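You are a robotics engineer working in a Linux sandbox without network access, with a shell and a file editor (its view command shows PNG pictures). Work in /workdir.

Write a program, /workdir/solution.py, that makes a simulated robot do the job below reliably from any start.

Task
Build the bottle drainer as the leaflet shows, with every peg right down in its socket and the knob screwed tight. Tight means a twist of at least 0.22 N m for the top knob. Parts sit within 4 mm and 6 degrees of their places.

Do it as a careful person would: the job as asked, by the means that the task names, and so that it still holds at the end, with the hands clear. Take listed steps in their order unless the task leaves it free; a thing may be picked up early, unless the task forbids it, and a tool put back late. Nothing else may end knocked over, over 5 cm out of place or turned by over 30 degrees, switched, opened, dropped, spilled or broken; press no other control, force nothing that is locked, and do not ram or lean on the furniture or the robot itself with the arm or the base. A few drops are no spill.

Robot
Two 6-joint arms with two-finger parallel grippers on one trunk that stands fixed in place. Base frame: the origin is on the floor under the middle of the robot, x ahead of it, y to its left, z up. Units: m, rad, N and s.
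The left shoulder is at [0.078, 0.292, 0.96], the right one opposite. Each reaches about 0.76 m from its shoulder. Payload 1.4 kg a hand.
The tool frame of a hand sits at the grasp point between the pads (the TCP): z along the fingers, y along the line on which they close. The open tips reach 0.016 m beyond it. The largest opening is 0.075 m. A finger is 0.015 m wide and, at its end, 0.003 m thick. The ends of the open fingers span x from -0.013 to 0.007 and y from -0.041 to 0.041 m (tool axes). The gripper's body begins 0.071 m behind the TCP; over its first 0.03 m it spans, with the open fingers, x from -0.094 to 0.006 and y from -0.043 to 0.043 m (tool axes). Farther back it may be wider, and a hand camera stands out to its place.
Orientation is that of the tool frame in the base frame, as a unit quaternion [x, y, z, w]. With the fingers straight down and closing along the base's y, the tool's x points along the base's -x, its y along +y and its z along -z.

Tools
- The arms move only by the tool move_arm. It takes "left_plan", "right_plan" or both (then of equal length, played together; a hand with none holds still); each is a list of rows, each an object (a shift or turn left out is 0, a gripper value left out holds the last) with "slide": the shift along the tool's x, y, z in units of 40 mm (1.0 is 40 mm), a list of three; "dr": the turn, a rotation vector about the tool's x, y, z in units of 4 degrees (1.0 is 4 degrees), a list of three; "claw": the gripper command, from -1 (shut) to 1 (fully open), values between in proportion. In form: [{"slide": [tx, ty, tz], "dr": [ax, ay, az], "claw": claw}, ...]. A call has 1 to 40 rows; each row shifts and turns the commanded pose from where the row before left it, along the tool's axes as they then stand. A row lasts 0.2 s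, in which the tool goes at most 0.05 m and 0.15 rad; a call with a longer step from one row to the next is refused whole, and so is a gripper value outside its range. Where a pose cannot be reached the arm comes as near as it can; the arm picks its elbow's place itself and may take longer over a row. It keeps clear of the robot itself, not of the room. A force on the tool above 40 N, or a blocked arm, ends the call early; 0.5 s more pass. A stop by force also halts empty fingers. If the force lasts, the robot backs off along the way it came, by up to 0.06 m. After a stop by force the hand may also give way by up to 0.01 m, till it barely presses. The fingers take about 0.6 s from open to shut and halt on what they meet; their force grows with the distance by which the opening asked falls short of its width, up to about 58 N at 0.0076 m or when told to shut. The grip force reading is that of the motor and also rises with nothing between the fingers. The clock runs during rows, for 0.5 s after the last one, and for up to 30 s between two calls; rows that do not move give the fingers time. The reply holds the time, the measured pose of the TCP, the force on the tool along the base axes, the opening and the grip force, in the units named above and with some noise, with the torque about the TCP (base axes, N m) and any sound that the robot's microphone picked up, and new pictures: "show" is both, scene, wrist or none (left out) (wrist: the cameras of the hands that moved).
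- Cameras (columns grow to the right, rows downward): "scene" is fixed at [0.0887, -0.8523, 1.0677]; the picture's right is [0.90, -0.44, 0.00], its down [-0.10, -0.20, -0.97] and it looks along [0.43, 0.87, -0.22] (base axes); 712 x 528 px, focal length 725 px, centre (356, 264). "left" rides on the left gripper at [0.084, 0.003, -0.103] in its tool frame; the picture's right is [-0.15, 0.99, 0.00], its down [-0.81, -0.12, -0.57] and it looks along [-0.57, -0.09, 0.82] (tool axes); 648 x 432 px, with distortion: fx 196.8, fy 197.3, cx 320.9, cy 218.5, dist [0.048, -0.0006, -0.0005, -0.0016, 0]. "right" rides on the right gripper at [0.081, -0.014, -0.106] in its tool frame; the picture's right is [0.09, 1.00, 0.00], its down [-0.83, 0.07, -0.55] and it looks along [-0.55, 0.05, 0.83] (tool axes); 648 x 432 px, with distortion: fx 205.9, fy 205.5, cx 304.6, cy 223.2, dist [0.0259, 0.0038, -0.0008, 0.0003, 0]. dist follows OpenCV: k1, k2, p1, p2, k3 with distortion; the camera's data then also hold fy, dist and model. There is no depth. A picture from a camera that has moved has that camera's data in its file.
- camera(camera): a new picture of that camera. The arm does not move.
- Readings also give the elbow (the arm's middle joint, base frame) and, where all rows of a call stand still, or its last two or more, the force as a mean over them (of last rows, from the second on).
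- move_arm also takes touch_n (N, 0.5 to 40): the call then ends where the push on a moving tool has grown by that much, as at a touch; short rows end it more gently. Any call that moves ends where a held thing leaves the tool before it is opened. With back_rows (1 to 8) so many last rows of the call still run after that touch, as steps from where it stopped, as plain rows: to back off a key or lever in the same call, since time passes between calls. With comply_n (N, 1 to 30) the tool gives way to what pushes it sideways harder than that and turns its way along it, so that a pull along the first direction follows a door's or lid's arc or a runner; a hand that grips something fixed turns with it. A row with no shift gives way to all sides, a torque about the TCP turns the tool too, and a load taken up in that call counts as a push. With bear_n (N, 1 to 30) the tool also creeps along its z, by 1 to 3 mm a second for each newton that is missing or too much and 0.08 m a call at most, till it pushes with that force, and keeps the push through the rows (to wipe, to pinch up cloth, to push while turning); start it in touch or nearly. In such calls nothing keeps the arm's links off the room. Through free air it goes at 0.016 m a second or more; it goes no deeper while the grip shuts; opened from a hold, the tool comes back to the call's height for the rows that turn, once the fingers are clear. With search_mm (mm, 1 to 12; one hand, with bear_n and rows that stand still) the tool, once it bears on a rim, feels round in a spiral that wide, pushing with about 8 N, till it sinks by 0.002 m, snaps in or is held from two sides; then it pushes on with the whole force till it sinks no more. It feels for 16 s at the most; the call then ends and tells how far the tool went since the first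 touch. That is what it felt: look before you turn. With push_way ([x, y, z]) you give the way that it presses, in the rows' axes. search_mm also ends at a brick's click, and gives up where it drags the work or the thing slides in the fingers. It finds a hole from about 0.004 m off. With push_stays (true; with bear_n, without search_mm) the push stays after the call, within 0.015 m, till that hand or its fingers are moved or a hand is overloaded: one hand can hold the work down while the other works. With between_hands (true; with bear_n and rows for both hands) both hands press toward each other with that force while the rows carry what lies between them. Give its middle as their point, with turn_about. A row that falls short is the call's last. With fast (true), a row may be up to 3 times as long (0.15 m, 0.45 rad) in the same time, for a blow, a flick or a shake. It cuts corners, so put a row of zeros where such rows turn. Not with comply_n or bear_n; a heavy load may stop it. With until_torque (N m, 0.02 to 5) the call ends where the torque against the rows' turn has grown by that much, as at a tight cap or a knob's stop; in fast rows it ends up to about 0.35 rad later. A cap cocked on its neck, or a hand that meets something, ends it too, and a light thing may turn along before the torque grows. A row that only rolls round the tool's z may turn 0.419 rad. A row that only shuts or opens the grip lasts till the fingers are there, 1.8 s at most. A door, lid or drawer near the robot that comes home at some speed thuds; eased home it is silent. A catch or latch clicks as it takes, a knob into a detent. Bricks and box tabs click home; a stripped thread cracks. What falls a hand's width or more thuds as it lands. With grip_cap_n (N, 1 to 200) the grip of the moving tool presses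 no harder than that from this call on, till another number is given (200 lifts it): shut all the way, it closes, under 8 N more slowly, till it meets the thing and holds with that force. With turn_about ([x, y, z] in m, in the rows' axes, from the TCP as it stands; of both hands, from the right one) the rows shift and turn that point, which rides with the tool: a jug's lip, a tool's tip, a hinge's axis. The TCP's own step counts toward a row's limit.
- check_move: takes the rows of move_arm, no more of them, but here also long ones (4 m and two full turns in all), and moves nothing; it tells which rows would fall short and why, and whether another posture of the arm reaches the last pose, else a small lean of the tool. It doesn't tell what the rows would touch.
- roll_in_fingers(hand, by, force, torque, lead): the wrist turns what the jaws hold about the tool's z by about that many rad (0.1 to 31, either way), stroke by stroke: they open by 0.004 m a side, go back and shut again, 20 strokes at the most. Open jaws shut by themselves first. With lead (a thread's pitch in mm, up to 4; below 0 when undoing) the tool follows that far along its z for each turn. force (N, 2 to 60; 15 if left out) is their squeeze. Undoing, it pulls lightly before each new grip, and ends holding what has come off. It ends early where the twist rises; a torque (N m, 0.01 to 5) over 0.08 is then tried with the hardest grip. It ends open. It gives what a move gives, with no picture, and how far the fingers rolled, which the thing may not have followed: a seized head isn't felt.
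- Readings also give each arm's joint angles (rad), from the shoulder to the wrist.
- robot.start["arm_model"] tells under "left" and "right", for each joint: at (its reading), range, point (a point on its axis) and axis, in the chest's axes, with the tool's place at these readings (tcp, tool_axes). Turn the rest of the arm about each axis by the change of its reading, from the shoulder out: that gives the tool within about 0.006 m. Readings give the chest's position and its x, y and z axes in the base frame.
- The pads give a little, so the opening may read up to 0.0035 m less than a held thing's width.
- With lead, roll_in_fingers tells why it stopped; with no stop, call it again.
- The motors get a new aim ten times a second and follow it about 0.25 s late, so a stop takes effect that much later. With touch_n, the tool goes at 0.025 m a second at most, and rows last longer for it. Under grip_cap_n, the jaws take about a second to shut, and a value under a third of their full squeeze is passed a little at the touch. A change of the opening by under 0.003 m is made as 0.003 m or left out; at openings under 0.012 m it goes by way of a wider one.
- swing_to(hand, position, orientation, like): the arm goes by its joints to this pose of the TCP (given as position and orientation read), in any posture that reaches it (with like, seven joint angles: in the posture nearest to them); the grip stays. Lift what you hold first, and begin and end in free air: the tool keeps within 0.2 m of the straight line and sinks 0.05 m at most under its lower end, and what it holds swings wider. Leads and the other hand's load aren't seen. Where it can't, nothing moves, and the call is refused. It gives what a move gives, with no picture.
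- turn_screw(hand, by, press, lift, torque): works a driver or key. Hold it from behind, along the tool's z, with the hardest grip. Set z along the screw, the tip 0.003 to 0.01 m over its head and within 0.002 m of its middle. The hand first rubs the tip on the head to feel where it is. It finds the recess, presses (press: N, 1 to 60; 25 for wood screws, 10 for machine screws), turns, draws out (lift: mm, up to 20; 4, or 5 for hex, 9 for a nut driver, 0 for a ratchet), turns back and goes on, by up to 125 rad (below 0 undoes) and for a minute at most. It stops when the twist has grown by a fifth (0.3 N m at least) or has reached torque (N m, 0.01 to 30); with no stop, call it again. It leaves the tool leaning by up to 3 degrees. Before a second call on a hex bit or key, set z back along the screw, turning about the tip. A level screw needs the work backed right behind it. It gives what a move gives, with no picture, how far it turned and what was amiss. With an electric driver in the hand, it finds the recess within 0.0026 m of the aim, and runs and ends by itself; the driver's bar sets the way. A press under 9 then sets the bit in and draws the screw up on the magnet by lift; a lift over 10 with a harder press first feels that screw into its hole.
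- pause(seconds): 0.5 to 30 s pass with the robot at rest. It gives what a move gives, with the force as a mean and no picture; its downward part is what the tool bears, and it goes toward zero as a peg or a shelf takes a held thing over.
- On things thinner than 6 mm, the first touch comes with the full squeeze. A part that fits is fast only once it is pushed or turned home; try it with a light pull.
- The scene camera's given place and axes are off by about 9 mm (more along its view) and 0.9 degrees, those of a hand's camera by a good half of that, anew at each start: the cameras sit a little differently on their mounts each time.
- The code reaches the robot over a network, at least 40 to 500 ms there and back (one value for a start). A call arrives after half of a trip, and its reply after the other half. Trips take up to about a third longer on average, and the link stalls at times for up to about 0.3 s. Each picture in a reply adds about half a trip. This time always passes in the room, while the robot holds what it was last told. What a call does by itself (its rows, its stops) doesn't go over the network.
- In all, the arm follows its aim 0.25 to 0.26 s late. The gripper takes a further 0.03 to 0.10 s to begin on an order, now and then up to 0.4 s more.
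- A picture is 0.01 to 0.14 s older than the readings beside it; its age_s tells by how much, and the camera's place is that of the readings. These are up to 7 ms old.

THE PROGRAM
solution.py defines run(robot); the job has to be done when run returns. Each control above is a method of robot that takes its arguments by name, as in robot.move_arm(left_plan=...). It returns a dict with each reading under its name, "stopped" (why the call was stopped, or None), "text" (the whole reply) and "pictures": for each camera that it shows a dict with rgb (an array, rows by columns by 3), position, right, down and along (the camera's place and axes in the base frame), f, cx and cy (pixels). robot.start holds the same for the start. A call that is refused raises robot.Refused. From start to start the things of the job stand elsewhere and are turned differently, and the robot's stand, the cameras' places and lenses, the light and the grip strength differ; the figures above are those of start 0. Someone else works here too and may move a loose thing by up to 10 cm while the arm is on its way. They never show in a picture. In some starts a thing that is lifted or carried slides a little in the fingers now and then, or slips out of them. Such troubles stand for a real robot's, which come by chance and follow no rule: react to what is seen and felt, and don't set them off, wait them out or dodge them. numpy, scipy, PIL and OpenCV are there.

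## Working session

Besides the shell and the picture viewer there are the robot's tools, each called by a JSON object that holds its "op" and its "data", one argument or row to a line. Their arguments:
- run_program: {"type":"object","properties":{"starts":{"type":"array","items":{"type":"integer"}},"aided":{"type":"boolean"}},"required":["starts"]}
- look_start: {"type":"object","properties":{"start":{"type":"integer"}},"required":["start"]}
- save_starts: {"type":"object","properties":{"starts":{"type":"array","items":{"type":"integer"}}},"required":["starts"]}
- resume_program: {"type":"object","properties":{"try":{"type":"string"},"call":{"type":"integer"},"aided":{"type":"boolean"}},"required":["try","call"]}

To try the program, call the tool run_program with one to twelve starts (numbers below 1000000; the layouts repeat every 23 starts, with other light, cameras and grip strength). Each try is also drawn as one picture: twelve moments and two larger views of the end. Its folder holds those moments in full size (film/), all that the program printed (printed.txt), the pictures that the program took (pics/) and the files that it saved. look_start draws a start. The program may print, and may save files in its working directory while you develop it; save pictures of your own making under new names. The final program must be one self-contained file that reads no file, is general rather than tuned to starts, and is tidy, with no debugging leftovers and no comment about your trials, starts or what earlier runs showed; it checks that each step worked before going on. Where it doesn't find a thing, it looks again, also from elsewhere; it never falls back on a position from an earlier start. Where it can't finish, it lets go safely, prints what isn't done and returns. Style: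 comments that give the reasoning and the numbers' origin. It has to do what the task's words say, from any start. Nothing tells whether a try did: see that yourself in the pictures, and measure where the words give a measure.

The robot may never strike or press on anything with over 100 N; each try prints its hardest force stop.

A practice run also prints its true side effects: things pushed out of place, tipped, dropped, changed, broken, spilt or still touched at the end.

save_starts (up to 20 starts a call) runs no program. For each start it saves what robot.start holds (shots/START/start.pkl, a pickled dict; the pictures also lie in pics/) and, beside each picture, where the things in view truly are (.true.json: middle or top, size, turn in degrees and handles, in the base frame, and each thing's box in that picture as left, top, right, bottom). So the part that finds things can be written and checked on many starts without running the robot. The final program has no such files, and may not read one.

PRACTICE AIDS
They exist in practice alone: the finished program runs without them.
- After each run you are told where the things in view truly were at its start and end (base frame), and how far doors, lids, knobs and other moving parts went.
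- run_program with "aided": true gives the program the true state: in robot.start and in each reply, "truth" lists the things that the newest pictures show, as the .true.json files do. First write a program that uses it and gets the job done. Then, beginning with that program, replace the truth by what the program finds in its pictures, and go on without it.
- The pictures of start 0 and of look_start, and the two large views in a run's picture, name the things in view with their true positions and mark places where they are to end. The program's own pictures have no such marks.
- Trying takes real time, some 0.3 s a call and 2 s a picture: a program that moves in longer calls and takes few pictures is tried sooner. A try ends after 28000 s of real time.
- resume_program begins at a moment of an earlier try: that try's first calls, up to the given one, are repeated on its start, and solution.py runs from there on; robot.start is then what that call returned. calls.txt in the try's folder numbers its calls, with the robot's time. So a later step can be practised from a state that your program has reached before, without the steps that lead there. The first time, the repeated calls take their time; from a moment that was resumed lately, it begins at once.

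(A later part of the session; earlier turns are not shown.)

```bash
cd /workdir && cat src/60_scene.py
```

```text
# ---------------------------------------------------------------- finding and following things

WORK_REACH = 0.82       # no part farther than this from both shoulders can be taken
STANDING = spread(60, 0.15, 0.05, 12)       # on the table, anywhere near
IN_RACK = spread(0.3, 0.3, 0.5, 0)
SLID = np.r_[mm(4, 0.3, 4), np.array([1.5, 8, 1.5]) * DEG]      # between the pads, in the tool's axes
GRIPPED = np.r_[mm(0.5, 0.5, 0.3), np.array([0.6, 2, 0.6]) * DEG]


def colour_masks(view, grey):
    """Which pixels have which material's colour, judged against the grey of the table.

    Taking ratios to the table removes the camera's colour cast and the strength of the light.
    """
    r, g, b = np.moveaxis(np.log((view.smooth + 10) / (grey + 10)), 2, 0)
    light, warm = (r + g + b) / 3, r - b
    plain = (np.abs(warm) < 0.3) & (np.abs(r - g) < 0.2) & (np.abs(b - g) < 0.25)
    wood = (warm > 0.22) & (r - g > 0.03) & (r - g < 0.6) & (g - b > 0.1)
    return {'red hub': r - g > 0.65, 'green hub': (g - r > 0.22) & (g - b > 0.12),
            'dish': plain & (light > 0.35), 'knob': plain & (light < -0.45),
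            'rack': wood & (light > -1.0), 'peg': wood & (light > -0.4), 'spacer': wood & (light > -0.5),
            'table': plain & (np.abs(warm) < 0.18) & (light > -0.7) & (light < 0.3)}


def templates(thing):
    """The ways a thing may stand, each with points inside it and points on the table around it."""
    name, ring = thing.name, Shape.ring(12)
    if name == 'dish':
        return [(T, np.vstack([0.05 * ring, 0.095 * ring]) + 0.02 * EZ, 0.14 * ring + 0.02 * EZ)
                for T in hinge(2, heading(thing.local) + np.array([0, -20, 20] if thing.parent else [0]) * DEG)]
    if name == 'rack':
        top = np.array([mm(x, y, 28) for x in (0, -36, 36) for y in (0, -56, -28, 28, 56)])
        around = np.clip(ring * 0.12, mm(-62, -82, 0), mm(62, 82, 0)) + 0.014 * EZ
        return [(T, apply(T, top), apply(T, around)) for T in hinge(2, np.arange(0, 360, 15) * DEG)]
    core = SHAPES[name].balls[:, :3]
    if name in MOUTHS:
        return [(T, apply(T, core), 0.07 * ring + 0.02 * EZ) for T in hinge(2, np.arange(0, 60, 15) * DEG)]
    core = np.vstack([core, *(p + 0.009 * ring[::3] for p in core)])
    return [(np.eye(4), core, 0.034 * ring + 0.015 * EZ)]


def enough(thing):
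    """The share of its edges that a thing shows at the least; a hub's own faces differ little in shade."""
    return 0.34 if thing.name in MOUTHS else 0.47


def askew(hub):
    """How far a hub is turned against the post's hexagon."""
    return wrap(heading(hub.in_parent()), 60 * DEG)


class Scene:
    """The things of the job and where they are believed to be."""

    def __init__(self):
        self.belief = Belief()
        self.table = Table(self.belief)
        names = ['dish', 'green hub', 'red hub', 'spacer', 'knob'] + ['rack'] * 2 + ['peg'] * 12
        self.things = [Thing(self.table, name) for name in names]
        self.dish, self.green, self.red, self.spacer, self.knob = self.things[:5]
        self.racks, self.pegs = self.things[5:7], self.things[7:]
        for k, peg in enumerate(self.pegs):
            peg.put(self.racks[k // 6], RACK_HOLES[k % 6], IN_RACK)
        self.cameras, self.surveyed = [], False
        x, y = np.mgrid[0.17:0.88:0.006, -0.72:0.72:0.006].reshape(2, -1)
        self.cells = np.c_[x, y, 0 * x][np.hypot(x - 0.06, np.abs(y) - 0.3) < WORK_REACH]

    def known(self):
        return [t for t in self.things if t.base]

    def standing(self):
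        return [t for t in self.things if t.parent is self.table]

    def save(self):
        return self.belief.save(), [(t.parent, t.local, t.lost) for t in self.things]

    def restore(self, saved):
        self.belief.restore(saved[0])
        for thing, state in zip(self.things, saved[1]):
            thing.parent, thing.local, thing.lost = state

    def located(self, thing):
        return thing.base is not None and not self.root(thing).lost

    def group(self, thing):
        return [t for t in self.things if t.rides_on(thing)]

    def hiders(self, view):
        """All that can block a camera's view."""
        other = next(c for c in self.cameras if c is not view.camera)
        limbs = [Limb(other.hand, k, shape) for k, shape in [*LINKS.items(), (6, other.shape)]]
        return [view.camera.hand, other.hand, *limbs, *self.known()]

    def fit(self, view, things, span):
        return Fit(self.belief, view, things, self.hiders(view), span)

    def in_view(self, view, things):
        if not things:
            return []
        return [t for t, seen in zip(things, Outline(view, things, self.hiders(view)).seen) if seen > 3]

    def follow(self, view, span=35):
        """Corrects the belief by a picture, and notes in the view how well each thing shows in it."""
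        things, before = self.in_view(view, self.known()), self.belief.save()
        view.report = {}
        while things:
            fit = self.fit(view, things, span)
            view.report.update(zip(things, zip(fit.hits, fit.seen, fit.whole)))
            # What isn't where it should be must not pull the rest off.
            there = [t for t in things if self.support(view, t) > 0.3 and self.support(view, self.root(t)) > 0.33]
            if len(there) == len(things) and fit.score > 0.4:
                break
            self.belief.restore(before)
            things = there if len(there) < len(things) else []
        view.fitted, after, left_out = things, self.belief.save(), [t for t in view.report if t not in things]
        if things and left_out:     # they were judged by a fit that went wrong, so they are judged again
            fit = self.fit(view, left_out, 0)
            view.report.update(zip(left_out, zip(fit.hits, fit.seen, fit.whole)))
            self.belief.restore(after)

    def second_try(self, view, before, things, loosen, span=35):
        """Fits a view again from an earlier belief with more doubt; keeps that if these things fit much better."""
        def merit():
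            hits, seen, _ = sum((view.report[t] for t in things if t in view.fitted), np.zeros(3))
            return np.array([hits, hits / max(seen, 4)])

        first, notes, to_beat = self.belief.save(), (view.report, view.fitted), 1.08 * merit() + [3, 0]
        self.belief.restore(before)
        loosen()
        self.follow(view, span)
        better = all(merit() > to_beat) or merit()[0] > 1.5 * to_beat[0] + 50
        log(1, '   second try', len(things), better, merit(), to_beat)
        if not better:
            self.belief.restore(first)
            view.report, view.fitted = notes

    def likeliest(self, view, thing, choices, put, span):
        """Puts a thing in each of several ways, and keeps the one that fits the picture best."""
        before, results = self.save(), []
        for choice in choices:
            put(choice)
            fit = self.fit(view, self.group(thing), span)
            results.append((fit.hits.sum() - 0.3 * fit.seen.sum(), self.save(), fit))
            self.restore(before)
        log(1, '   likeliest', thing.name, [round(t[0]) for t in results])
        _, after, fit = max(results, key=lambda result: result[0])
        self.restore(after)
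        return fit

    def find_spin(self, view, spins):
        """Finds by about which of these angles the dish has turned.

        The angles compare fairly only from the right place, so a first round serves to find that.
        """
        dish, before = self.dish, self.save()
        yaw, place = heading(dish.in_parent()), dish.pose()[:3, 3]
        for _ in range(2):
            self.restore(before)
            dish.local = shift((place - dish.pose()[:3, 3]) * [1, 1, 0]) @ dish.local
            fit = self.likeliest(view, dish, spins, lambda spin: dish.face(yaw + spin, 5 * DEG), 15)
            place = dish.pose()[:3, 3]
        return fit

    def find_tip(self, view, peg):
        """Finds how far a peg that is held over a hub has pivoted between the pads.

        The edge of its tip is easily mistaken for the socket's, so this goes by where the wood's
        colour gives way to green, to red or to the dark of the hole.
        """
        pivots = np.arange(-14, 14, 0.4) * DEG
        T = inv(view.camera.pose()) @ peg.parent.pose() @ hinge(1, pivots) @ peg.in_parent()
        tips = np.c_[5 * MM * unit(inv(T)[:, :3, 3] * [1, 1, 0]), np.ones(len(T))]
        colour = np.log(sample(view.smooth, view.project((T @ tips[..., None])[:, :3, 0])) + 10)
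        r, g, b = (colour - np.median(colour[:12], axis=0)).T
        wood = (r - g > -0.2) & (r - g < 0.35) & (r + g + b > -3)
        pivot = pivots[np.cumsum(wood - 0.5).argmax()]
        log(1, '   tip', round(pivot / DEG, 1))
        if abs(pivot) > 1.5 * DEG and pivot < pivots[-1]:
            peg.put(peg.parent, turn(pivot * EY) @ peg.in_parent(), GRIPPED, pivot=np.zeros(3))

    @staticmethod
    def root(thing):
        return Scene.root(thing.parent) if isinstance(thing.parent, Thing) else thing

    def hubs_on(self, thing):
        return [hub for hub in (self.red, self.green) if hub.parent is thing]

    def disturb(self, thing, by):
        """Allows for a touch having moved what bears a thing, by about so many millimetres and degrees.

        The heavy dish doesn't turn at a touch. Its hubs do, on the hexagon, and the upper one more easily.
        """
        root = self.root(thing)
        root.loosen(spread(by, 0, 0, by * (root is not self.dish)))
        for hub, turned in zip(self.hubs_on(root), (4, 2)):
            hub.loosen(spread(0.2, 0, 0.2, turned))

    def tally(self, view, thing):
        return np.sum([view.report.get(t, (0, 0, 0)) for t in self.group(thing)], axis=0)

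    def support(self, view, thing):
        """The share of a thing's expected edges, and of those of what it bears, that the view has."""
        hits, seen, _ = self.tally(view, thing)
        return hits / max(seen, 4)

    def shows(self, view, thing, least=None):
        """True if the view shows the thing where it is believed to be, False if not, None if it can't tell."""
        _, seen, whole = self.tally(view, thing)
        if seen < 12 or seen < min(0.4 * whole, 80):
            return None
        return bool(self.support(view, thing) > (least or enough(thing)))

    def update(self, view):
        """Follows the known things in a picture and searches it for those that are missing."""
        standing = self.standing()
        for thing in standing:
            thing.loosen(spread(0.2, 0, 0, 0.1))       # so that an early error doesn't stay for good
        before = self.belief.save()
        self.follow(view)
        found, expected, _ = sum((self.tally(view, t) for t in standing), np.zeros(3))
        if found < 0.55 * expected:
            self.second_try(view, before, self.things, view.camera.hand.loosen, 90)
        for thing in standing:
            if self.shows(view, thing) is not None:
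                thing.lost = not self.shows(view, thing, 0.3)
        self.search(view, [t for t in self.things if not t.parent and t.name != 'peg'
                           or t in standing and (t.lost or self.shows(view, t) is False)])

    def unexplained(self, view, skip):
        """Colour masks of the picture, and a mask of what no hand and no known thing covers."""
        to_camera = inv(view.camera.pose())
        px = np.mgrid[0:view.size[0]:3, 0:view.size[1]:3].T + 1.0
        rays = np.dstack([(px - view.centre) / view.f, np.ones(px.shape[:2])])
        solids = merge(h.shape.placed(to_camera @ h.pose(), 3 * MM) for h in self.hiders(view) if h not in skip)
        free = ~hidden(2 * rays.reshape(-1, 3), solids).reshape(px.shape[:2])
        free = cv2.resize(free.astype(np.uint8), tuple(view.size), interpolation=cv2.INTER_NEAREST) & view.valid
        cells = self.cells[::7]
        cells = cells[(np.abs(cells[:, 0] - 0.55) < 0.22) & (np.abs(cells[:, 1]) < 0.55)]
        px = view.project(apply(to_camera @ self.table.pose(), cells))
        px = px[sample(free, px) > 0]
        grey = np.median(sample(view.smooth, px) if len(px) > 20 else view.smooth.reshape(-1, 3), axis=0)
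        return colour_masks(view, grey), free

    def candidates(self, view, name, masks, free, ways):
        """The poses at which the colours suggest such a thing: a few at each of the likeliest places."""
        to_camera = inv(view.camera.pose()) @ self.table.pose()
        layers = (np.dstack([masks[name], masks['table'], free]) & free[..., None]).astype(np.float32)

        def share(cells, points):
            return sample(layers, view.project(apply(to_camera, cells[:, None] + points))).mean(1).T

        scores = np.zeros((len(ways), len(self.cells)))
        for score, (_, core, around) in zip(scores, ways):
            i = share(self.cells, core[::len(core) // 4])[0] > 0.35
            (inner, _, shown), (outer, table, open_) = share(self.cells[i], core), share(self.cells[i], around)
            score[i] = inner / np.maximum(shown, 0.7) - outer / np.maximum(open_, 0.3) - (table < 0.15)
        for _ in range(4):
            near = norm(self.cells - self.cells[scores.max(0).argmax()]) < norm(ways[0][2]).min()
            local = scores * near
            for k in np.argsort(-local.max(1))[:6]:
                if local[k].max() > max(0.4, local.max() - 0.25):
                    yield local[k].max(), shift(self.cells[local[k].argmax()]) @ ways[k][0]
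            scores[:, near] = 0

    def find(self, view, thing, masks, free):
        """Searches a picture for a thing by its colour, and accepts it if its outline fits there too."""
        group, before, best = self.group(thing), self.save(), None
        guesses = list(self.candidates(view, thing.name, masks, free, templates(thing)))
        if self.hubs_on(thing):     # they hide much of its colour, and it may only have turned
            guesses += [(0.6, T) for T in thing.in_parent() @ hinge(2, np.arange(-24, 25, 12) * DEG)]
        for colour, T in guesses:
            thing.put(self.table, T, STANDING)
            for hub in self.hubs_on(thing):
                hub.face(heading(hub.in_parent()) - askew(hub), 3 * DEG)
            fit = self.fit(view, group, span=12 if thing is self.dish else 8)
            merit = fit.score + 0.2 * colour
            shown = fit.seen.sum() > max(10, 0.65 * Outline(view, group, []).seen.sum(), 0.35 * fit.whole.sum())
            log(2, '   cand', thing.name, T[:2, 3], round(colour, 2), round(fit.score, 2), fit.seen.sum().round(), shown)
            if shown and fit.score > enough(thing) + 0.07 and (best is None or merit > best[0]):
                best = merit, self.save(), fit
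            self.restore(before)
        if best:
            _, after, fit = best
            self.restore(after)
            if self.hubs_on(thing):     # only the pegs tell one sixth of a turn from the next
                fit = self.find_spin(view, np.arange(0, 360, 60) * DEG)
            thing.lost = False
            view.report.update(zip(group, zip(fit.hits, fit.seen, fit.whole)))
            log(1, '   found', thing.name, thing.pose()[:2, 3], round(fit.score, 2))
        return bool(best)

    def search(self, view, wanted):
        """Looks for these things in a picture, the large ones first."""
        wanted, masks = sorted(wanted, key=lambda t: list(SHAPES).index(t.name)), None
        for thing in list(wanted):
            masks = masks or self.unexplained(view, [t for t in self.things if self.root(t) in wanted])
            if self.find(view, thing, *masks):
                wanted.remove(thing)
                masks = None

    def ridges(self, view):
        """A function that tells, for rows of points along rods, how far this view speaks for or against each.

        A wooden rod is a pale ridge whose colour differs in the same way from that on both its sides.
        """
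        masks, free = self.unexplained(view, [self.dish, *self.racks])
        colour, to_camera = np.log(view.smooth + 10), inv(view.camera.pose())
        layers = np.dstack([masks['peg'] | masks['dish'], free]).astype(np.float32)

        def rate(points, radius):
            X = apply(to_camera, points)
            beside = (radius + 5 * MM) * unit(np.cross(X[:, :1], X[:, -1:]))
            px = view.project(X)
            a, b = (sample(colour, px) - sample(colour, view.project(X + way * beside)) for way in (-1, 1))
            pale, shown = np.moveaxis(sample(layers, px), 2, 0)
            return shown * (pale * np.maximum((a * b).sum(2), 0) / (norm(a) * norm(b) + 0.015) - 0.4)
        return rate

    def find_fallen(self, view, thing, ratings, around):
        """Finds a rod that may lie or lean in any way: draws poses, and draws again around the best of them."""
        radius, length = RODS[thing.name] * self.table.scale
        stations = np.r_[-0.6, 0.6, np.linspace(-0.45, 0.45, 7)][:, None] * length
        weights = np.r_[-1, -1, np.ones(7)] / 5        # so that one clear view of it gives 1
        solids, n = merge(t.shape.placed(t.pose()) for t in self.known()), 10000
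        best, floor = np.zeros((0, 2, 3)), self.table.height
        for _ in range(12):
            far, high, steep = DICE.uniform(size=(3, n, 1))
            middle = np.c_[around[:2] + 0.13 * far * DICE.normal(size=(n, 2)), floor + radius + 0.2 * high ** 6]
            fresh = np.stack([middle, DICE.normal(size=(n, 3)) * np.c_[np.ones((n, 2)), 5 * steep ** 5]], axis=1)
            near = np.repeat(best, 60, axis=0)
            near += DICE.normal(size=near.shape) * DICE.uniform(size=(len(near), 1, 1)) ** 2 * [[0.02], [0.25]]
            rods = np.vstack([best, near, fresh])
            rods[:, 1] = unit(rods[:, 1])
            points = rods[:, :1] + stations * rods[:, 1:]
            score = sum(rate(points, radius) for rate in ratings) @ weights
            top = np.argsort(-score)[:3000]
            inner = points[top, 2:]
            room = np.minimum(gaps(np.pad(inner, ((0, 0), (0, 0), (0, 1))), solids, 0.02), inner[..., 2] - floor)
            top = top[room.min(1) > radius - 3 * MM][:150]
            best = rods[top]
        log(1, '   fallen', len(ratings), score[top[0]].round(2), best[0, 0], best[0, 1])
        if score[top[0]] < 1.9:
            return
        before, (middle, axis) = self.save(), best[0]
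        axis = axis * np.sign(axis[2])
        R = rot(np.arctan2(axis[1], axis[0]) * EZ) @ rot(angle(EZ, axis) * EY)
        doubt = spread(3, 3, 4, 4) * max(1, (middle[2] - floor) / 0.025)    # more where no ground fixes its height
        thing.put(self.table, pose(R, middle - axis * length / 2 - floor * EZ), doubt, middle - floor * EZ)
        fit = self.fit(view, [thing], 6)
        log(1, '   fallen fit', round(fit.score, 2), round(fit.seen.sum()), thing.middle, thing.pose()[:3, 2])
        if fit.score < 0.6 or fit.seen.sum() < 25:
            self.restore(before)
        elif norm((middle - self.dish.pose()[:3, 3])[:2]) < RIM * self.table.scale:
            thing.pass_to(self.dish)

    def refit(self, view, rod):
        """Fits a fallen rod afresh to a close view; it was found from afar, and may be some millimetres off."""
        def alone():
            rod.loosen(spread(4, 4, 4, 4), apply(inv(rod.parent.pose()), rod.middle))
            self.fit(view, [rod], 15)

        self.second_try(view, self.belief.save(), [rod], alone)
```

```bash
cd /workdir && cat src/70_arm.py src/75_space.py src/80_job.py
```

```text
# ---------------------------------------------------------------- driving an arm

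class Trouble(Exception):
    """A step went otherwise than planned."""


class NoWay(Trouble):
    """A move was not begun, since there is no room or reach for it."""


def wrench(force, point, torque=(0, 0, 0)):
    """A force through a point, and a torque, as force and moment about the base's origin."""
    return np.r_[force, np.cross(point, force) + torque]


class Arm:
    """Leads a hand through true postures, making up for its errors, friction and softness.

    Each motor is a spring between its aim and its angle. So the aim has to lead by the friction,
    and by the give under any force that the hand is to exert; what it leads by beyond that tells
    the force that the hand meets.
    """

    # How far a moving motor trails its aim (rad), how much that grows for each N m of the arm's
    # weight, and how it scatters: calibrated as aim less reading at the end of free moves.
    FRICTION = np.array([4.3, 3.7, 9.4, 10.2, 8.4, 6.5]) * 1e-3
    BEARING = np.array([0, 0.3, 0, 0, 0, 0])
    SCATTER = np.array([1.1, 1.6, 1.8, 2.3, 1.2, 1.2]) * 1e-3
    # The commanded pose (m, rad) jitters from call to call, and slowly drifts from the sum of the rows.
    JITTER, DRIFT = np.repeat([[0.45, 1.9], [0.15, 0.25]], 3, axis=1) * 1e-3
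    ROW = 0.044, 0.14       # m and rad: a little under what move_arm allows in a row

    def __init__(self, robot, belief, name, side):
        self.robot, self.name, self.side, self.hand = robot, name, side, Hand(belief, side)
        # What the aim has to make up for: friction, drift, the share of the arm's own weight that
        # each motor leaves unbalanced, and the weight in the hand.
        self.trim = Belief()
        self.friction = self.trim.add(0.15 * self.FRICTION, self.FRICTION)
        self.drift, _, self.weight = map(self.trim.add, (3 * self.DRIFT, [0.018] * 6, [0]))
        self.aim, self.give, self.opening = self.motors(robot.start), np.zeros(6), OPEN
        self.read(robot.start)
        self.camera = Camera(self.hand, robot.start['pictures'][name])
        self.way_out = None     # the pose to which the hand can safely back off from a tight place

    def motors(self, reply):
        """The motors' angles; they come rounded to 0.1 degree, and the TCP's reading refines them."""
        q = np.delete(reply[f'{self.name}_joint angles'], 2)
        F = frames(self.side, q)
        J = jacobian(self.side, F)[:3]
        return q + J.T @ np.linalg.solve(J @ J.T + 0.02 * np.eye(3), reply[f'{self.name}_position'] - F[6][:3, 3])

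    def leads(self, q):
        """How far each motor trails its aim in a posture, for each unit of each part of the trim."""
        F = frames(self.side, q)
        J, torques = jacobian(self.side, F), weight_torques(self.side, F)
        return np.c_[np.diag(1 + self.BEARING * np.abs(torques)), damped_inverse(J),
                     np.diag(torques / STIFFNESS), J[2] / STIFFNESS]

    def read(self, reply):
        """Takes in the readings of a reply."""
        motors = self.motors(reply)
        self.trim.loosen(self.drift, np.diag(self.DRIFT))
        give = self.give + self.leads(motors)[:, self.weight] @ self.trim.x[self.weight]
        self.hand.moved(motors, np.tanh((self.aim - motors) / 0.002), STIFFNESS * give)
        self.hand.gap = max(0.0, reply[f'{self.name}_finger_gap'])
        self.torque = np.array(reply[f'{self.name}_ft_torque'])
        self.force = np.array(reply[f'{self.name}_ft_force'])  # dev

    def bear(self, weight):
        """Takes up a load of about this weight, or none."""
        self.trim.forget(self.weight)
        self.trim.x[self.weight] = weight
        self.trim.loosen(self.weight, 0.3 * weight * np.eye(1))

    def relax(self):
        """Sets the aim to where the arm is; after a stop this also makes the aim known again."""
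        self.aim, self.give = np.clip(self.hand.motors, LOW + 0.01, HIGH - 0.01), np.zeros(6)
        self.trim.forget(self.drift)
        self.trim.loosen(self.drift, np.diag(3 * self.DRIFT))
        T = fk(self.side, self.aim)
        try:
            self.read(self.robot.swing_to(hand=self.name, position=T[:3, 3].tolist(),
                                          orientation=Rotation.from_matrix(T[:3, :3]).as_quat().tolist(),
                                          like=np.insert(self.aim, 2, 0).tolist()))
        except self.robot.Refused as why:
            print(f'The {self.name} arm could not be set to its reading: {why}')

    def aims(self, path, wrenches):
        """The aims that take the hand through these postures while it exerts these wrenches."""
        at, ways, x = self.hand.q, None, self.trim.x
        for q, load in zip(path, np.broadcast_to(wrenches, (len(path), 6))):
            leads = self.leads(q)
            friction, weight = (leads[:, k] @ x[k] for k in (self.friction, self.weight))
            drift = leads @ x - friction - weight
            if ways is None:
                ways = np.clip((self.aim - self.hand.motors - self.give - drift - weight) / friction, -1, 1)
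            # A joint that hardly has to move keeps the lead that it has.
            at, ways = q, np.sign(q - at) + (ways - np.sign(q - at)) * np.exp(-np.abs(q - at) / 0.0015)
            self.give = load @ screws(self.side, frames(self.side, q)) / STIFFNESS
            ahead = ways * friction + weight + self.give
            sag = self.hand.flex(self.hand.motors_for(q, 1), STIFFNESS * (weight + self.give))
            motors = self.hand.motors_for(q - sag + Hand.PLAY * np.tanh(ahead / 0.002))
            yield np.clip(motors + ahead + drift, LOW - [0, 0, 0.1, 0, 0, 0] + 0.008, HIGH - 0.008)

    def rows(self, start, end):
        """The rows of move_arm from one aim to the next."""
        for n in itertools.count(1):
            T = fk(self.side, np.linspace(start, end, n + 1))
            steps = [(D[:3, 3], rotvec(D)) for D in inv(T[:-1]) @ T[1:]]
            if np.all(norm(np.array(steps)) < self.ROW):
                return [{'slide': (p / 0.04).tolist(), 'dr': (r / (4 * DEG)).tolist()} for p, r in steps]

    def play(self, path, wrenches=np.zeros(6), opening=None, free=False):
        """Runs through true postures. A move in free air also shows how great the friction is now."""
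        rows, motors = [], self.hand.motors
        for aim in self.aims(path, wrenches):
            rows += self.rows(self.aim, aim)
            self.aim = aim
        rows.append({'slide': [0, 0, 0]})
        if opening is not None:
            self.opening, rows[0]['claw'] = opening, float(2 * opening / OPEN - 1)
        for first in range(0, len(rows), 40):
            try:
                reply = self.robot.move_arm(**{f'{self.name}_plan': rows[first:first + 40]})
                self.read(reply)
                why = reply['stopped'] or 'out of reach' in reply['text'] and 'out of reach'
            except self.robot.Refused as refusal:
                why = f'refused: {refusal}'
            if why:
                self.relax()
                raise Trouble(f'the {self.name} arm stopped short ({why})')
        if free:
            moved = self.hand.motors - motors if len(path) < 4 else path[-1] - path[-4]
            self.learn(np.sign(moved) * (np.abs(moved) > 0.002) * (np.abs(self.hand.motors - motors) > 0.002))

    def learn(self, ways):
        """Updates the trim after a free move that ended going these ways; a joint at rest tells little."""
        leads = self.leads(self.hand.motors)
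        resting = (ways == 0) * 0.65 * (leads[:, self.friction] @ self.FRICTION)
        jitter = leads[:, self.drift] * self.JITTER
        leads[:, self.friction] *= ways
        log(3, 'LAG', self.side, *self.hand.motors.round(3), *ways, *((self.aim - self.hand.motors) * 1e3).round(1), self.hand.gap, *(leads @ self.trim.x * 1e3).round(1), *(self.trim.x[6:18] * 1e3).round(1), self.trim.x[-1].round(2))
        self.trim.measure(leads, self.aim - self.hand.motors,
                          np.diag(self.SCATTER ** 2 + resting ** 2) + jitter @ jitter.T)

    def follow(self, poses, **how):
        path = self.hand.solve(poses)
        if self.hand.leeway(path).min() < -0.03:
            raise NoWay(f"the way is beyond the {self.name} arm's reach")
        self.play(path, **how)

    def slide(self, T, step=6 * MM, **how):
        """Goes straight to a pose, about this far in each row."""
        start = self.hand.pose()
        move, spin = T[:3, 3] - start[:3, 3], rotvec(T @ inv(start))
        n = int(np.ceil((norm(move) + 0.1 * norm(spin)) / step + 1e-6))
        self.follow(np.array([pose(rot(k * spin) @ start[:3, :3], start[:3, 3] + k * move)
                              for k in np.arange(1, n + 1) / n]), **how)

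    def jaws(self, opening):
        """Opens or shuts the fingers. Any push is ended first, or the sprung arm would leap."""
        if self.give.any():
            self.play([self.hand.q] * 3)
        self.play([self.hand.q] * 3, opening=opening)

    def view(self):
        return View(self.robot.camera(camera=self.name)['pictures'][self.name], self.camera)


# ---------------------------------------------------------------- planning moves

DOWN = turn(np.pi * EY)     # the hand pointing straight down, with its camera toward the robot


def slant(bearing, pitch):
    """The hand turned to a bearing, with its fingers raised forward from straight down by pitch."""
    return hinge(2, bearing) @ hinge(1, -np.asarray(pitch)) @ DOWN


class Space:
    """The room that one arm has, with its fingers so far open and with what it holds."""

    MARGIN = 18 * MM        # on the way from one place to another
    LEEWAY = 0.05           # rad kept from the joints' limits

    def __init__(self, scene, arm, opening=None, ignore=(), alone=False):
        self.hand = arm.hand
        things = [t for t in scene.known() if t not in ignore]
        other = next(c for c in scene.cameras if c is not arm.camera)
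        limbs = [Limb(other.hand, k, s) for k, s in [*LINKS.items(), (6, other.shape), (6, other.hand.shape)]]
        self.solids = merge([BODY, *(limb.shape.placed(limb.pose(), 15 * MM) for limb in limbs if not alone),
                             *(t.shape.placed(t.pose()) for t in things if t.base is not arm.hand)])
        gap = max(arm.hand.gap, arm.opening) if opening is None else opening
        held = [carry(inv(arm.hand.pose()) @ t.pose(), t.shape.balls) for t in things if t.base is arm.hand]
        self.balls = np.vstack([hand_shape(int(round(gap / MM))).balls, arm.camera.shape.balls, *held])
        # Until the table has been surveyed, the arm stays above the height of the post.
        self.floor = scene.table.height + (0 if scene.surveyed else 0.245)

    def spheres(self, q):
        F = frames(self.hand.side, q)
        return np.concatenate([carry(F[6], self.balls), *(carry(F[k], s.balls) for k, s in LINKS.items())], axis=-2)

    def clearance(self, q):
        B = self.spheres(q)
        return np.minimum(gaps(B, self.solids, 0.03), B[..., 2] - B[..., 3] - self.floor).min(-1)

    def cost(self, poses, least=0.0):
        """Rates rows of poses that belong together: the nearer a limit or a thing the worse, inf if barred."""
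        q = self.hand.solve(poses)
        ok, cost = leeway(q).min(-1) > 0, np.full(q.shape[:-2], np.inf)
        if ok.any():
            q = q[ok]
            room, clear, stretched = self.hand.leeway(q).min(-1), self.clearance(q).min(-1), stretch(q).max(-1)
            twisted = norm(q[:, 0, 4:] - [np.pi / 2, 0]) ** 2
            cramped = np.exp(-np.maximum(clear, 0) / 0.006)
            cost[ok] = np.where((room > self.LEEWAY) & (clear > least),
                                0.25 * twisted + 2 * np.exp(-room / 0.1) + 3 * stretched + 10 * stretched ** 2
                                + 3 * cramped + 6 * cramped ** 4, np.inf)
        return cost

    def route(self, goal):
        """Postures along a clear way to a posture: the shortest through a net of raised stopovers."""
        start = self.hand.q
        ends = np.array([start, goal])
        at_ends = self.clearance(ends)
        # Beyond the work stand the leaflet, bottles and a wall: no stopover lies farther out than need be.
        farthest = max(0.56, norm(self.spheres(ends)[..., :2] - shoulder(self.hand.side)[:2]).max() + 0.02)

        def between(a, b, step):
            return np.linspace(a, b, 2 + int(norm((b - a) * LEVER) / step))[1:]

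        def clear(q):
            # Near either end there is only as much room as that end leaves.
            need = (at_ends - 2 * MM + 8 * margin * norm((q[:, None] - ends) * LEVER)).min(1)
            return self.clearance(q) > np.minimum(need, margin)

        for count, scatter, margin in ((0, 0, self.MARGIN), (60, 0.12, self.MARGIN), (200, 0.35, self.MARGIN),
                                       (200, 0.2, self.MARGIN / 3)):
            stops = start + np.clip(DICE.uniform(-0.2, 1.2, (count, 1)), 0, 1) * (goal - start)
            stops += DICE.uniform(0, 3 * scatter, (count, 2)) @ [[0, -1, 0, 0.5, 0, 0], [0, -0.3, -1, 0.8, 0, 0]]
            stops += DICE.normal(0, scatter, (count, 6)) * [0.6, 0.3, 0.3, 1, 1, 1]
            # Some more lie all round both ends, to lead out of tight places.
            near = np.tile(fk(self.hand.side, ends), (count // 5, 1, 1))
            near[:, :3, 3] += 0.05 * unit(DICE.normal(0.7 * EZ, 1, (len(near), 3)))
            stops = np.vstack([stops, self.hand.solve(near)])
            stops = stops[self.hand.leeway(stops) > self.LEEWAY]
            out = norm(self.spheres(stops)[..., :2] - shoulder(self.hand.side)[:2]).max(1, initial=0)
            nodes = np.vstack([ends, stops[clear(stops) & (out < farthest)]])
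            length, passed = norm((nodes[:, None] - nodes) * LEVER) + 0.03, set()
            for _ in range(150):
                total, towards = dijkstra(length, indices=1, return_predecessors=True)
                if np.isinf(total[0]):
                    break
                legs = [(0, towards[0])]
                while legs[-1][1] != 1:
                    legs.append((legs[-1][1], towards[legs[-1][1]]))
                for a, b in legs:
                    if (a, b) not in passed and not clear(between(nodes[a], nodes[b], 0.01)).all():
                        length[a, b] = length[b, a] = np.inf
                        break
                    passed.add((a, b))
                else:
                    path = np.vstack([start, *(between(nodes[a], nodes[b], 0.035) for a, b in legs)])
                    return np.vstack([path[1:-1], path[-1] + 0.3 * (path[-2] - path[-1]), goal])
        raise NoWay('there is no clear way for the arm')

    def viewpoint(self, camera, point, distance, pitch, aside=0.0):
        """A posture from which the camera sees a point, as near to the view asked for as can be."""
        to_point = point - shoulder(self.hand.side)
        turned, tilted, farther, skewed = np.array(list(itertools.product(
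            np.arange(-60, 61, 20) * DEG, np.arange(-30, 46, 15) * DEG, (1, 1.25, 1.6, 2.1), (-0.5, 0, 0.5)))).T
        T = slant(np.arctan2(to_point[1], to_point[0]) + aside + turned, pitch + tilted)
        # The part of the picture that the fingers leave free lies a little off the tool's z.
        sight = distance * farther[:, None] * unit([-0.22, 0, 0.97] + skewed[:, None] * EY)
        T[:, :3, 3] = point - (T[:, :3, :3] @ (camera.mount[:3, 3] + sight)[..., None])[..., 0]
        unlike = 2 * turned ** 2 + 3 * tilted ** 2 + 3 * np.log(farther) + skewed ** 2
        cost = self.cost(T[:, None], self.MARGIN) + unlike
        planes, bounds = self.solids
        for k in np.argsort(cost)[:np.isfinite(cost).sum()]:
            eye = apply(T[k], camera.mount[:3, 3])
            short = (point - eye) * (1 - 0.06 / norm(point - eye))
            if not hidden(short[None], (planes @ shift(eye), bounds - [*eye, 0]))[0]:
                return self.hand.solve(T[k])
        raise NoWay('there is no place to look from')


# ---------------------------------------------------------------- looking about

class Crew:
    """Both arms and what their cameras have shown."""

    # Views that together cover an arm's half of the table: x, y, the hand's pitch and its turn aside.
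    SURVEY = (0.42, 0.42, 10, 0), (0.62, 0.46, 20, -30), (0.68, 0.2, 50, 25), (0.6, 0.04, 20, 0), (0.42, 0.12, 15, -25)

    def __init__(self, robot):
        self.scene = Scene()
        self.table, self.dish = self.scene.table, self.scene.dish
        self.arms = [Arm(robot, self.scene.belief, name, side) for name, side in (('left', -1), ('right', 1))]
        self.scene.cameras = [arm.camera for arm in self.arms]

    def other(self, arm):
        return self.arms[arm is self.arms[0]]

    def nearest(self, point):
        return sorted(self.arms, key=lambda arm: norm(point - shoulder(arm.side)))

    @staticmethod
    def rest(arm):
        """The posture in which an arm waits: drawn in, high, and turned away from the work."""
        return arm.hand.solve(shift((0.27, -0.47 * arm.side, 1.03)) @ slant(-0.7 * arm.side, 25 * DEG))

    def parked(self, arm):
        return norm((self.rest(arm) - arm.hand.q) * LEVER) < 0.04

    def park(self, arm):
        if not self.parked(arm):
            arm.play(Space(self.scene, arm).route(self.rest(arm)), free=True)

    def go(self, arm, q, opening=None):
        space = Space(self.scene, arm, None if opening is None else max(opening, arm.opening))
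        arm.play(space.route(q), opening=opening, free=True)

    @staticmethod
    def back_off(arm):
        """Leaves a tight place by the way noted for it, as far as the arm reaches."""
        goal, arm.way_out = arm.way_out, None
        for short in () if goal is None else (0, 0.2, 0.4, 0.6, 0.8):
            with contextlib.suppress(NoWay):
                return arm.slide(shift(short * (arm.hand.pose() - goal)[:3, 3]) @ goal, free=True)

    def look(self, arm, view=None):
        view = view or arm.view()
        T0 = arm.hand.pose()  # dev
        self.scene.update(view)
        trace(self, arm, view, T0)
        return view

    def look_at(self, arm, point, distance, pitch, aside=0.0):
        """Takes a picture of a point, with the other arm out of the way, and learns from it."""
        self.park(self.other(arm))
        self.go(arm, Space(self.scene, arm).viewpoint(arm.camera, np.array(point), distance, pitch, aside))
        return self.look(arm)

    def wake(self):
        """Lifts both hands above the post's height."""
        for arm in self.arms:
            arm.relax()
            x, y, z = arm.hand.pose()[:3, 3]
            bearing = arm.side * arm.hand.q[0]
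            up = arm.hand.solve(shift((x, y, max(z, 1.02))) @ slant(bearing, np.arange(10, 70, 10) * DEG))
            arm.play(np.linspace(arm.hand.q, up[np.argmax(arm.hand.leeway(up) > 0.1)], 7), opening=OPEN)

    def survey(self):
        """Looks over the whole table from above. This also measures the errors of arms and cameras."""
        taken = []
        for arm in self.arms:
            self.park(self.other(arm))
            for x, y, pitch, aside in self.SURVEY:
                point, space = np.array([x, -arm.side * y, self.table.height]), Space(self.scene, arm)
                self.go(arm, space.viewpoint(arm.camera, point, 0.36, pitch * DEG, arm.side * aside * DEG))
                taken.append((arm.view(), [(a.hand.motors, a.hand.drive) for a in self.arms]))
        self.study(taken)

    def study(self, taken):
        """Finds the things in the survey's pictures.

        A picture that is fitted from a poor guess can mislead the next ones. So they are gone through
        in several orders, each time twice, and the result that agrees best with all of them is kept.
        """
        def go_through(pictures):
            for view, postures in pictures:
                for arm, posture in zip(self.arms, postures):
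                    arm.hand.moved(*posture)
                scene.update(view)
            return sum(hits - 0.35 * seen for view, _ in pictures for hits, seen, _ in view.report.values())

        scene, results = self.scene, []
        for camera in scene.cameras:
            camera.calibrate([view for view, _ in taken if view.camera is camera])
        blank, prior = scene.save(), scene.belief.P.copy()
        for first in (2, 4, 7, 9):
            scene.restore(blank)
            for _ in range(2):
                scene.belief.P = prior.copy()
                for thing in scene.standing():
                    thing.parent = None
                go_through(taken[first:] + taken[:first])
            results.append((go_through(taken), scene.save()))
        log(1, '   study', [round(t[0]) for t in results])
        DBG['results'] = results  # dev
        scene.restore(max(results, key=lambda result: result[0])[1])

    def seek(self, things, views=None):
        """Looks for any one of these things: where it was last, then over the whole table from three angles."""
        def found():
            return any(scene.located(t) for t in things)

        scene, thing, ratings = self.scene, things[0], []
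        if found():
            return
        if thing.name in RODS and thing.parent is self.table:
            thing.fall()
        place = thing.pose()[:3, 3] if thing.base else thing.fell_at
        angles = np.array([(25, 0), (25, 45), (25, -45), (0, 0)]) + DICE.uniform(-1, 1, 2) * [10, 25]   # new each time
        last = [] if place is None else [(*place[:2], *how) for how in angles]
        table = [(x, side * y, pitch + raised, turned - side * aside)
                 for raised, turned in ((0, 0), (15, 45), (15, -45))
                 for side in (1, -1) for x, y, pitch, aside in self.SURVEY]
        for x, y, pitch, aside in (last + table)[:views]:
            point = np.array([x, y, self.table.height])
            with contextlib.suppress(NoWay):
                view = self.look_at(self.nearest(point)[0], point, 0.33, pitch * DEG, aside * DEG)
                if thing.name in RODS and not thing.parent:
                    ratings.append(scene.ridges(view))
                    if len(ratings) > 2:
                        scene.find_fallen(view, thing, ratings[-5:], point)
            if found():
                return
        raise Trouble(f"the {thing.name} can't be found")

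    def find_key(self):
        """Finds which way the post's hexagon faces, from its edges in a close view."""
        for thing in [self.dish, *self.scene.racks]:
            self.seek([thing])
        self.scene.surveyed = True
        point = apply(self.dish.pose(), 0.13 * EZ)
        view = self.look_at(self.nearest(point)[0], point, 0.14, 45 * DEG)
        if not self.scene.shows(view, self.dish):
            raise Trouble('the dish is not where it was')
        self.dish.shape = KEYED_DISH
        self.scene.likeliest(view, self.dish, np.arange(0, 60, 10) * DEG, lambda yaw: self.dish.face(yaw, 10 * DEG), 0)
```

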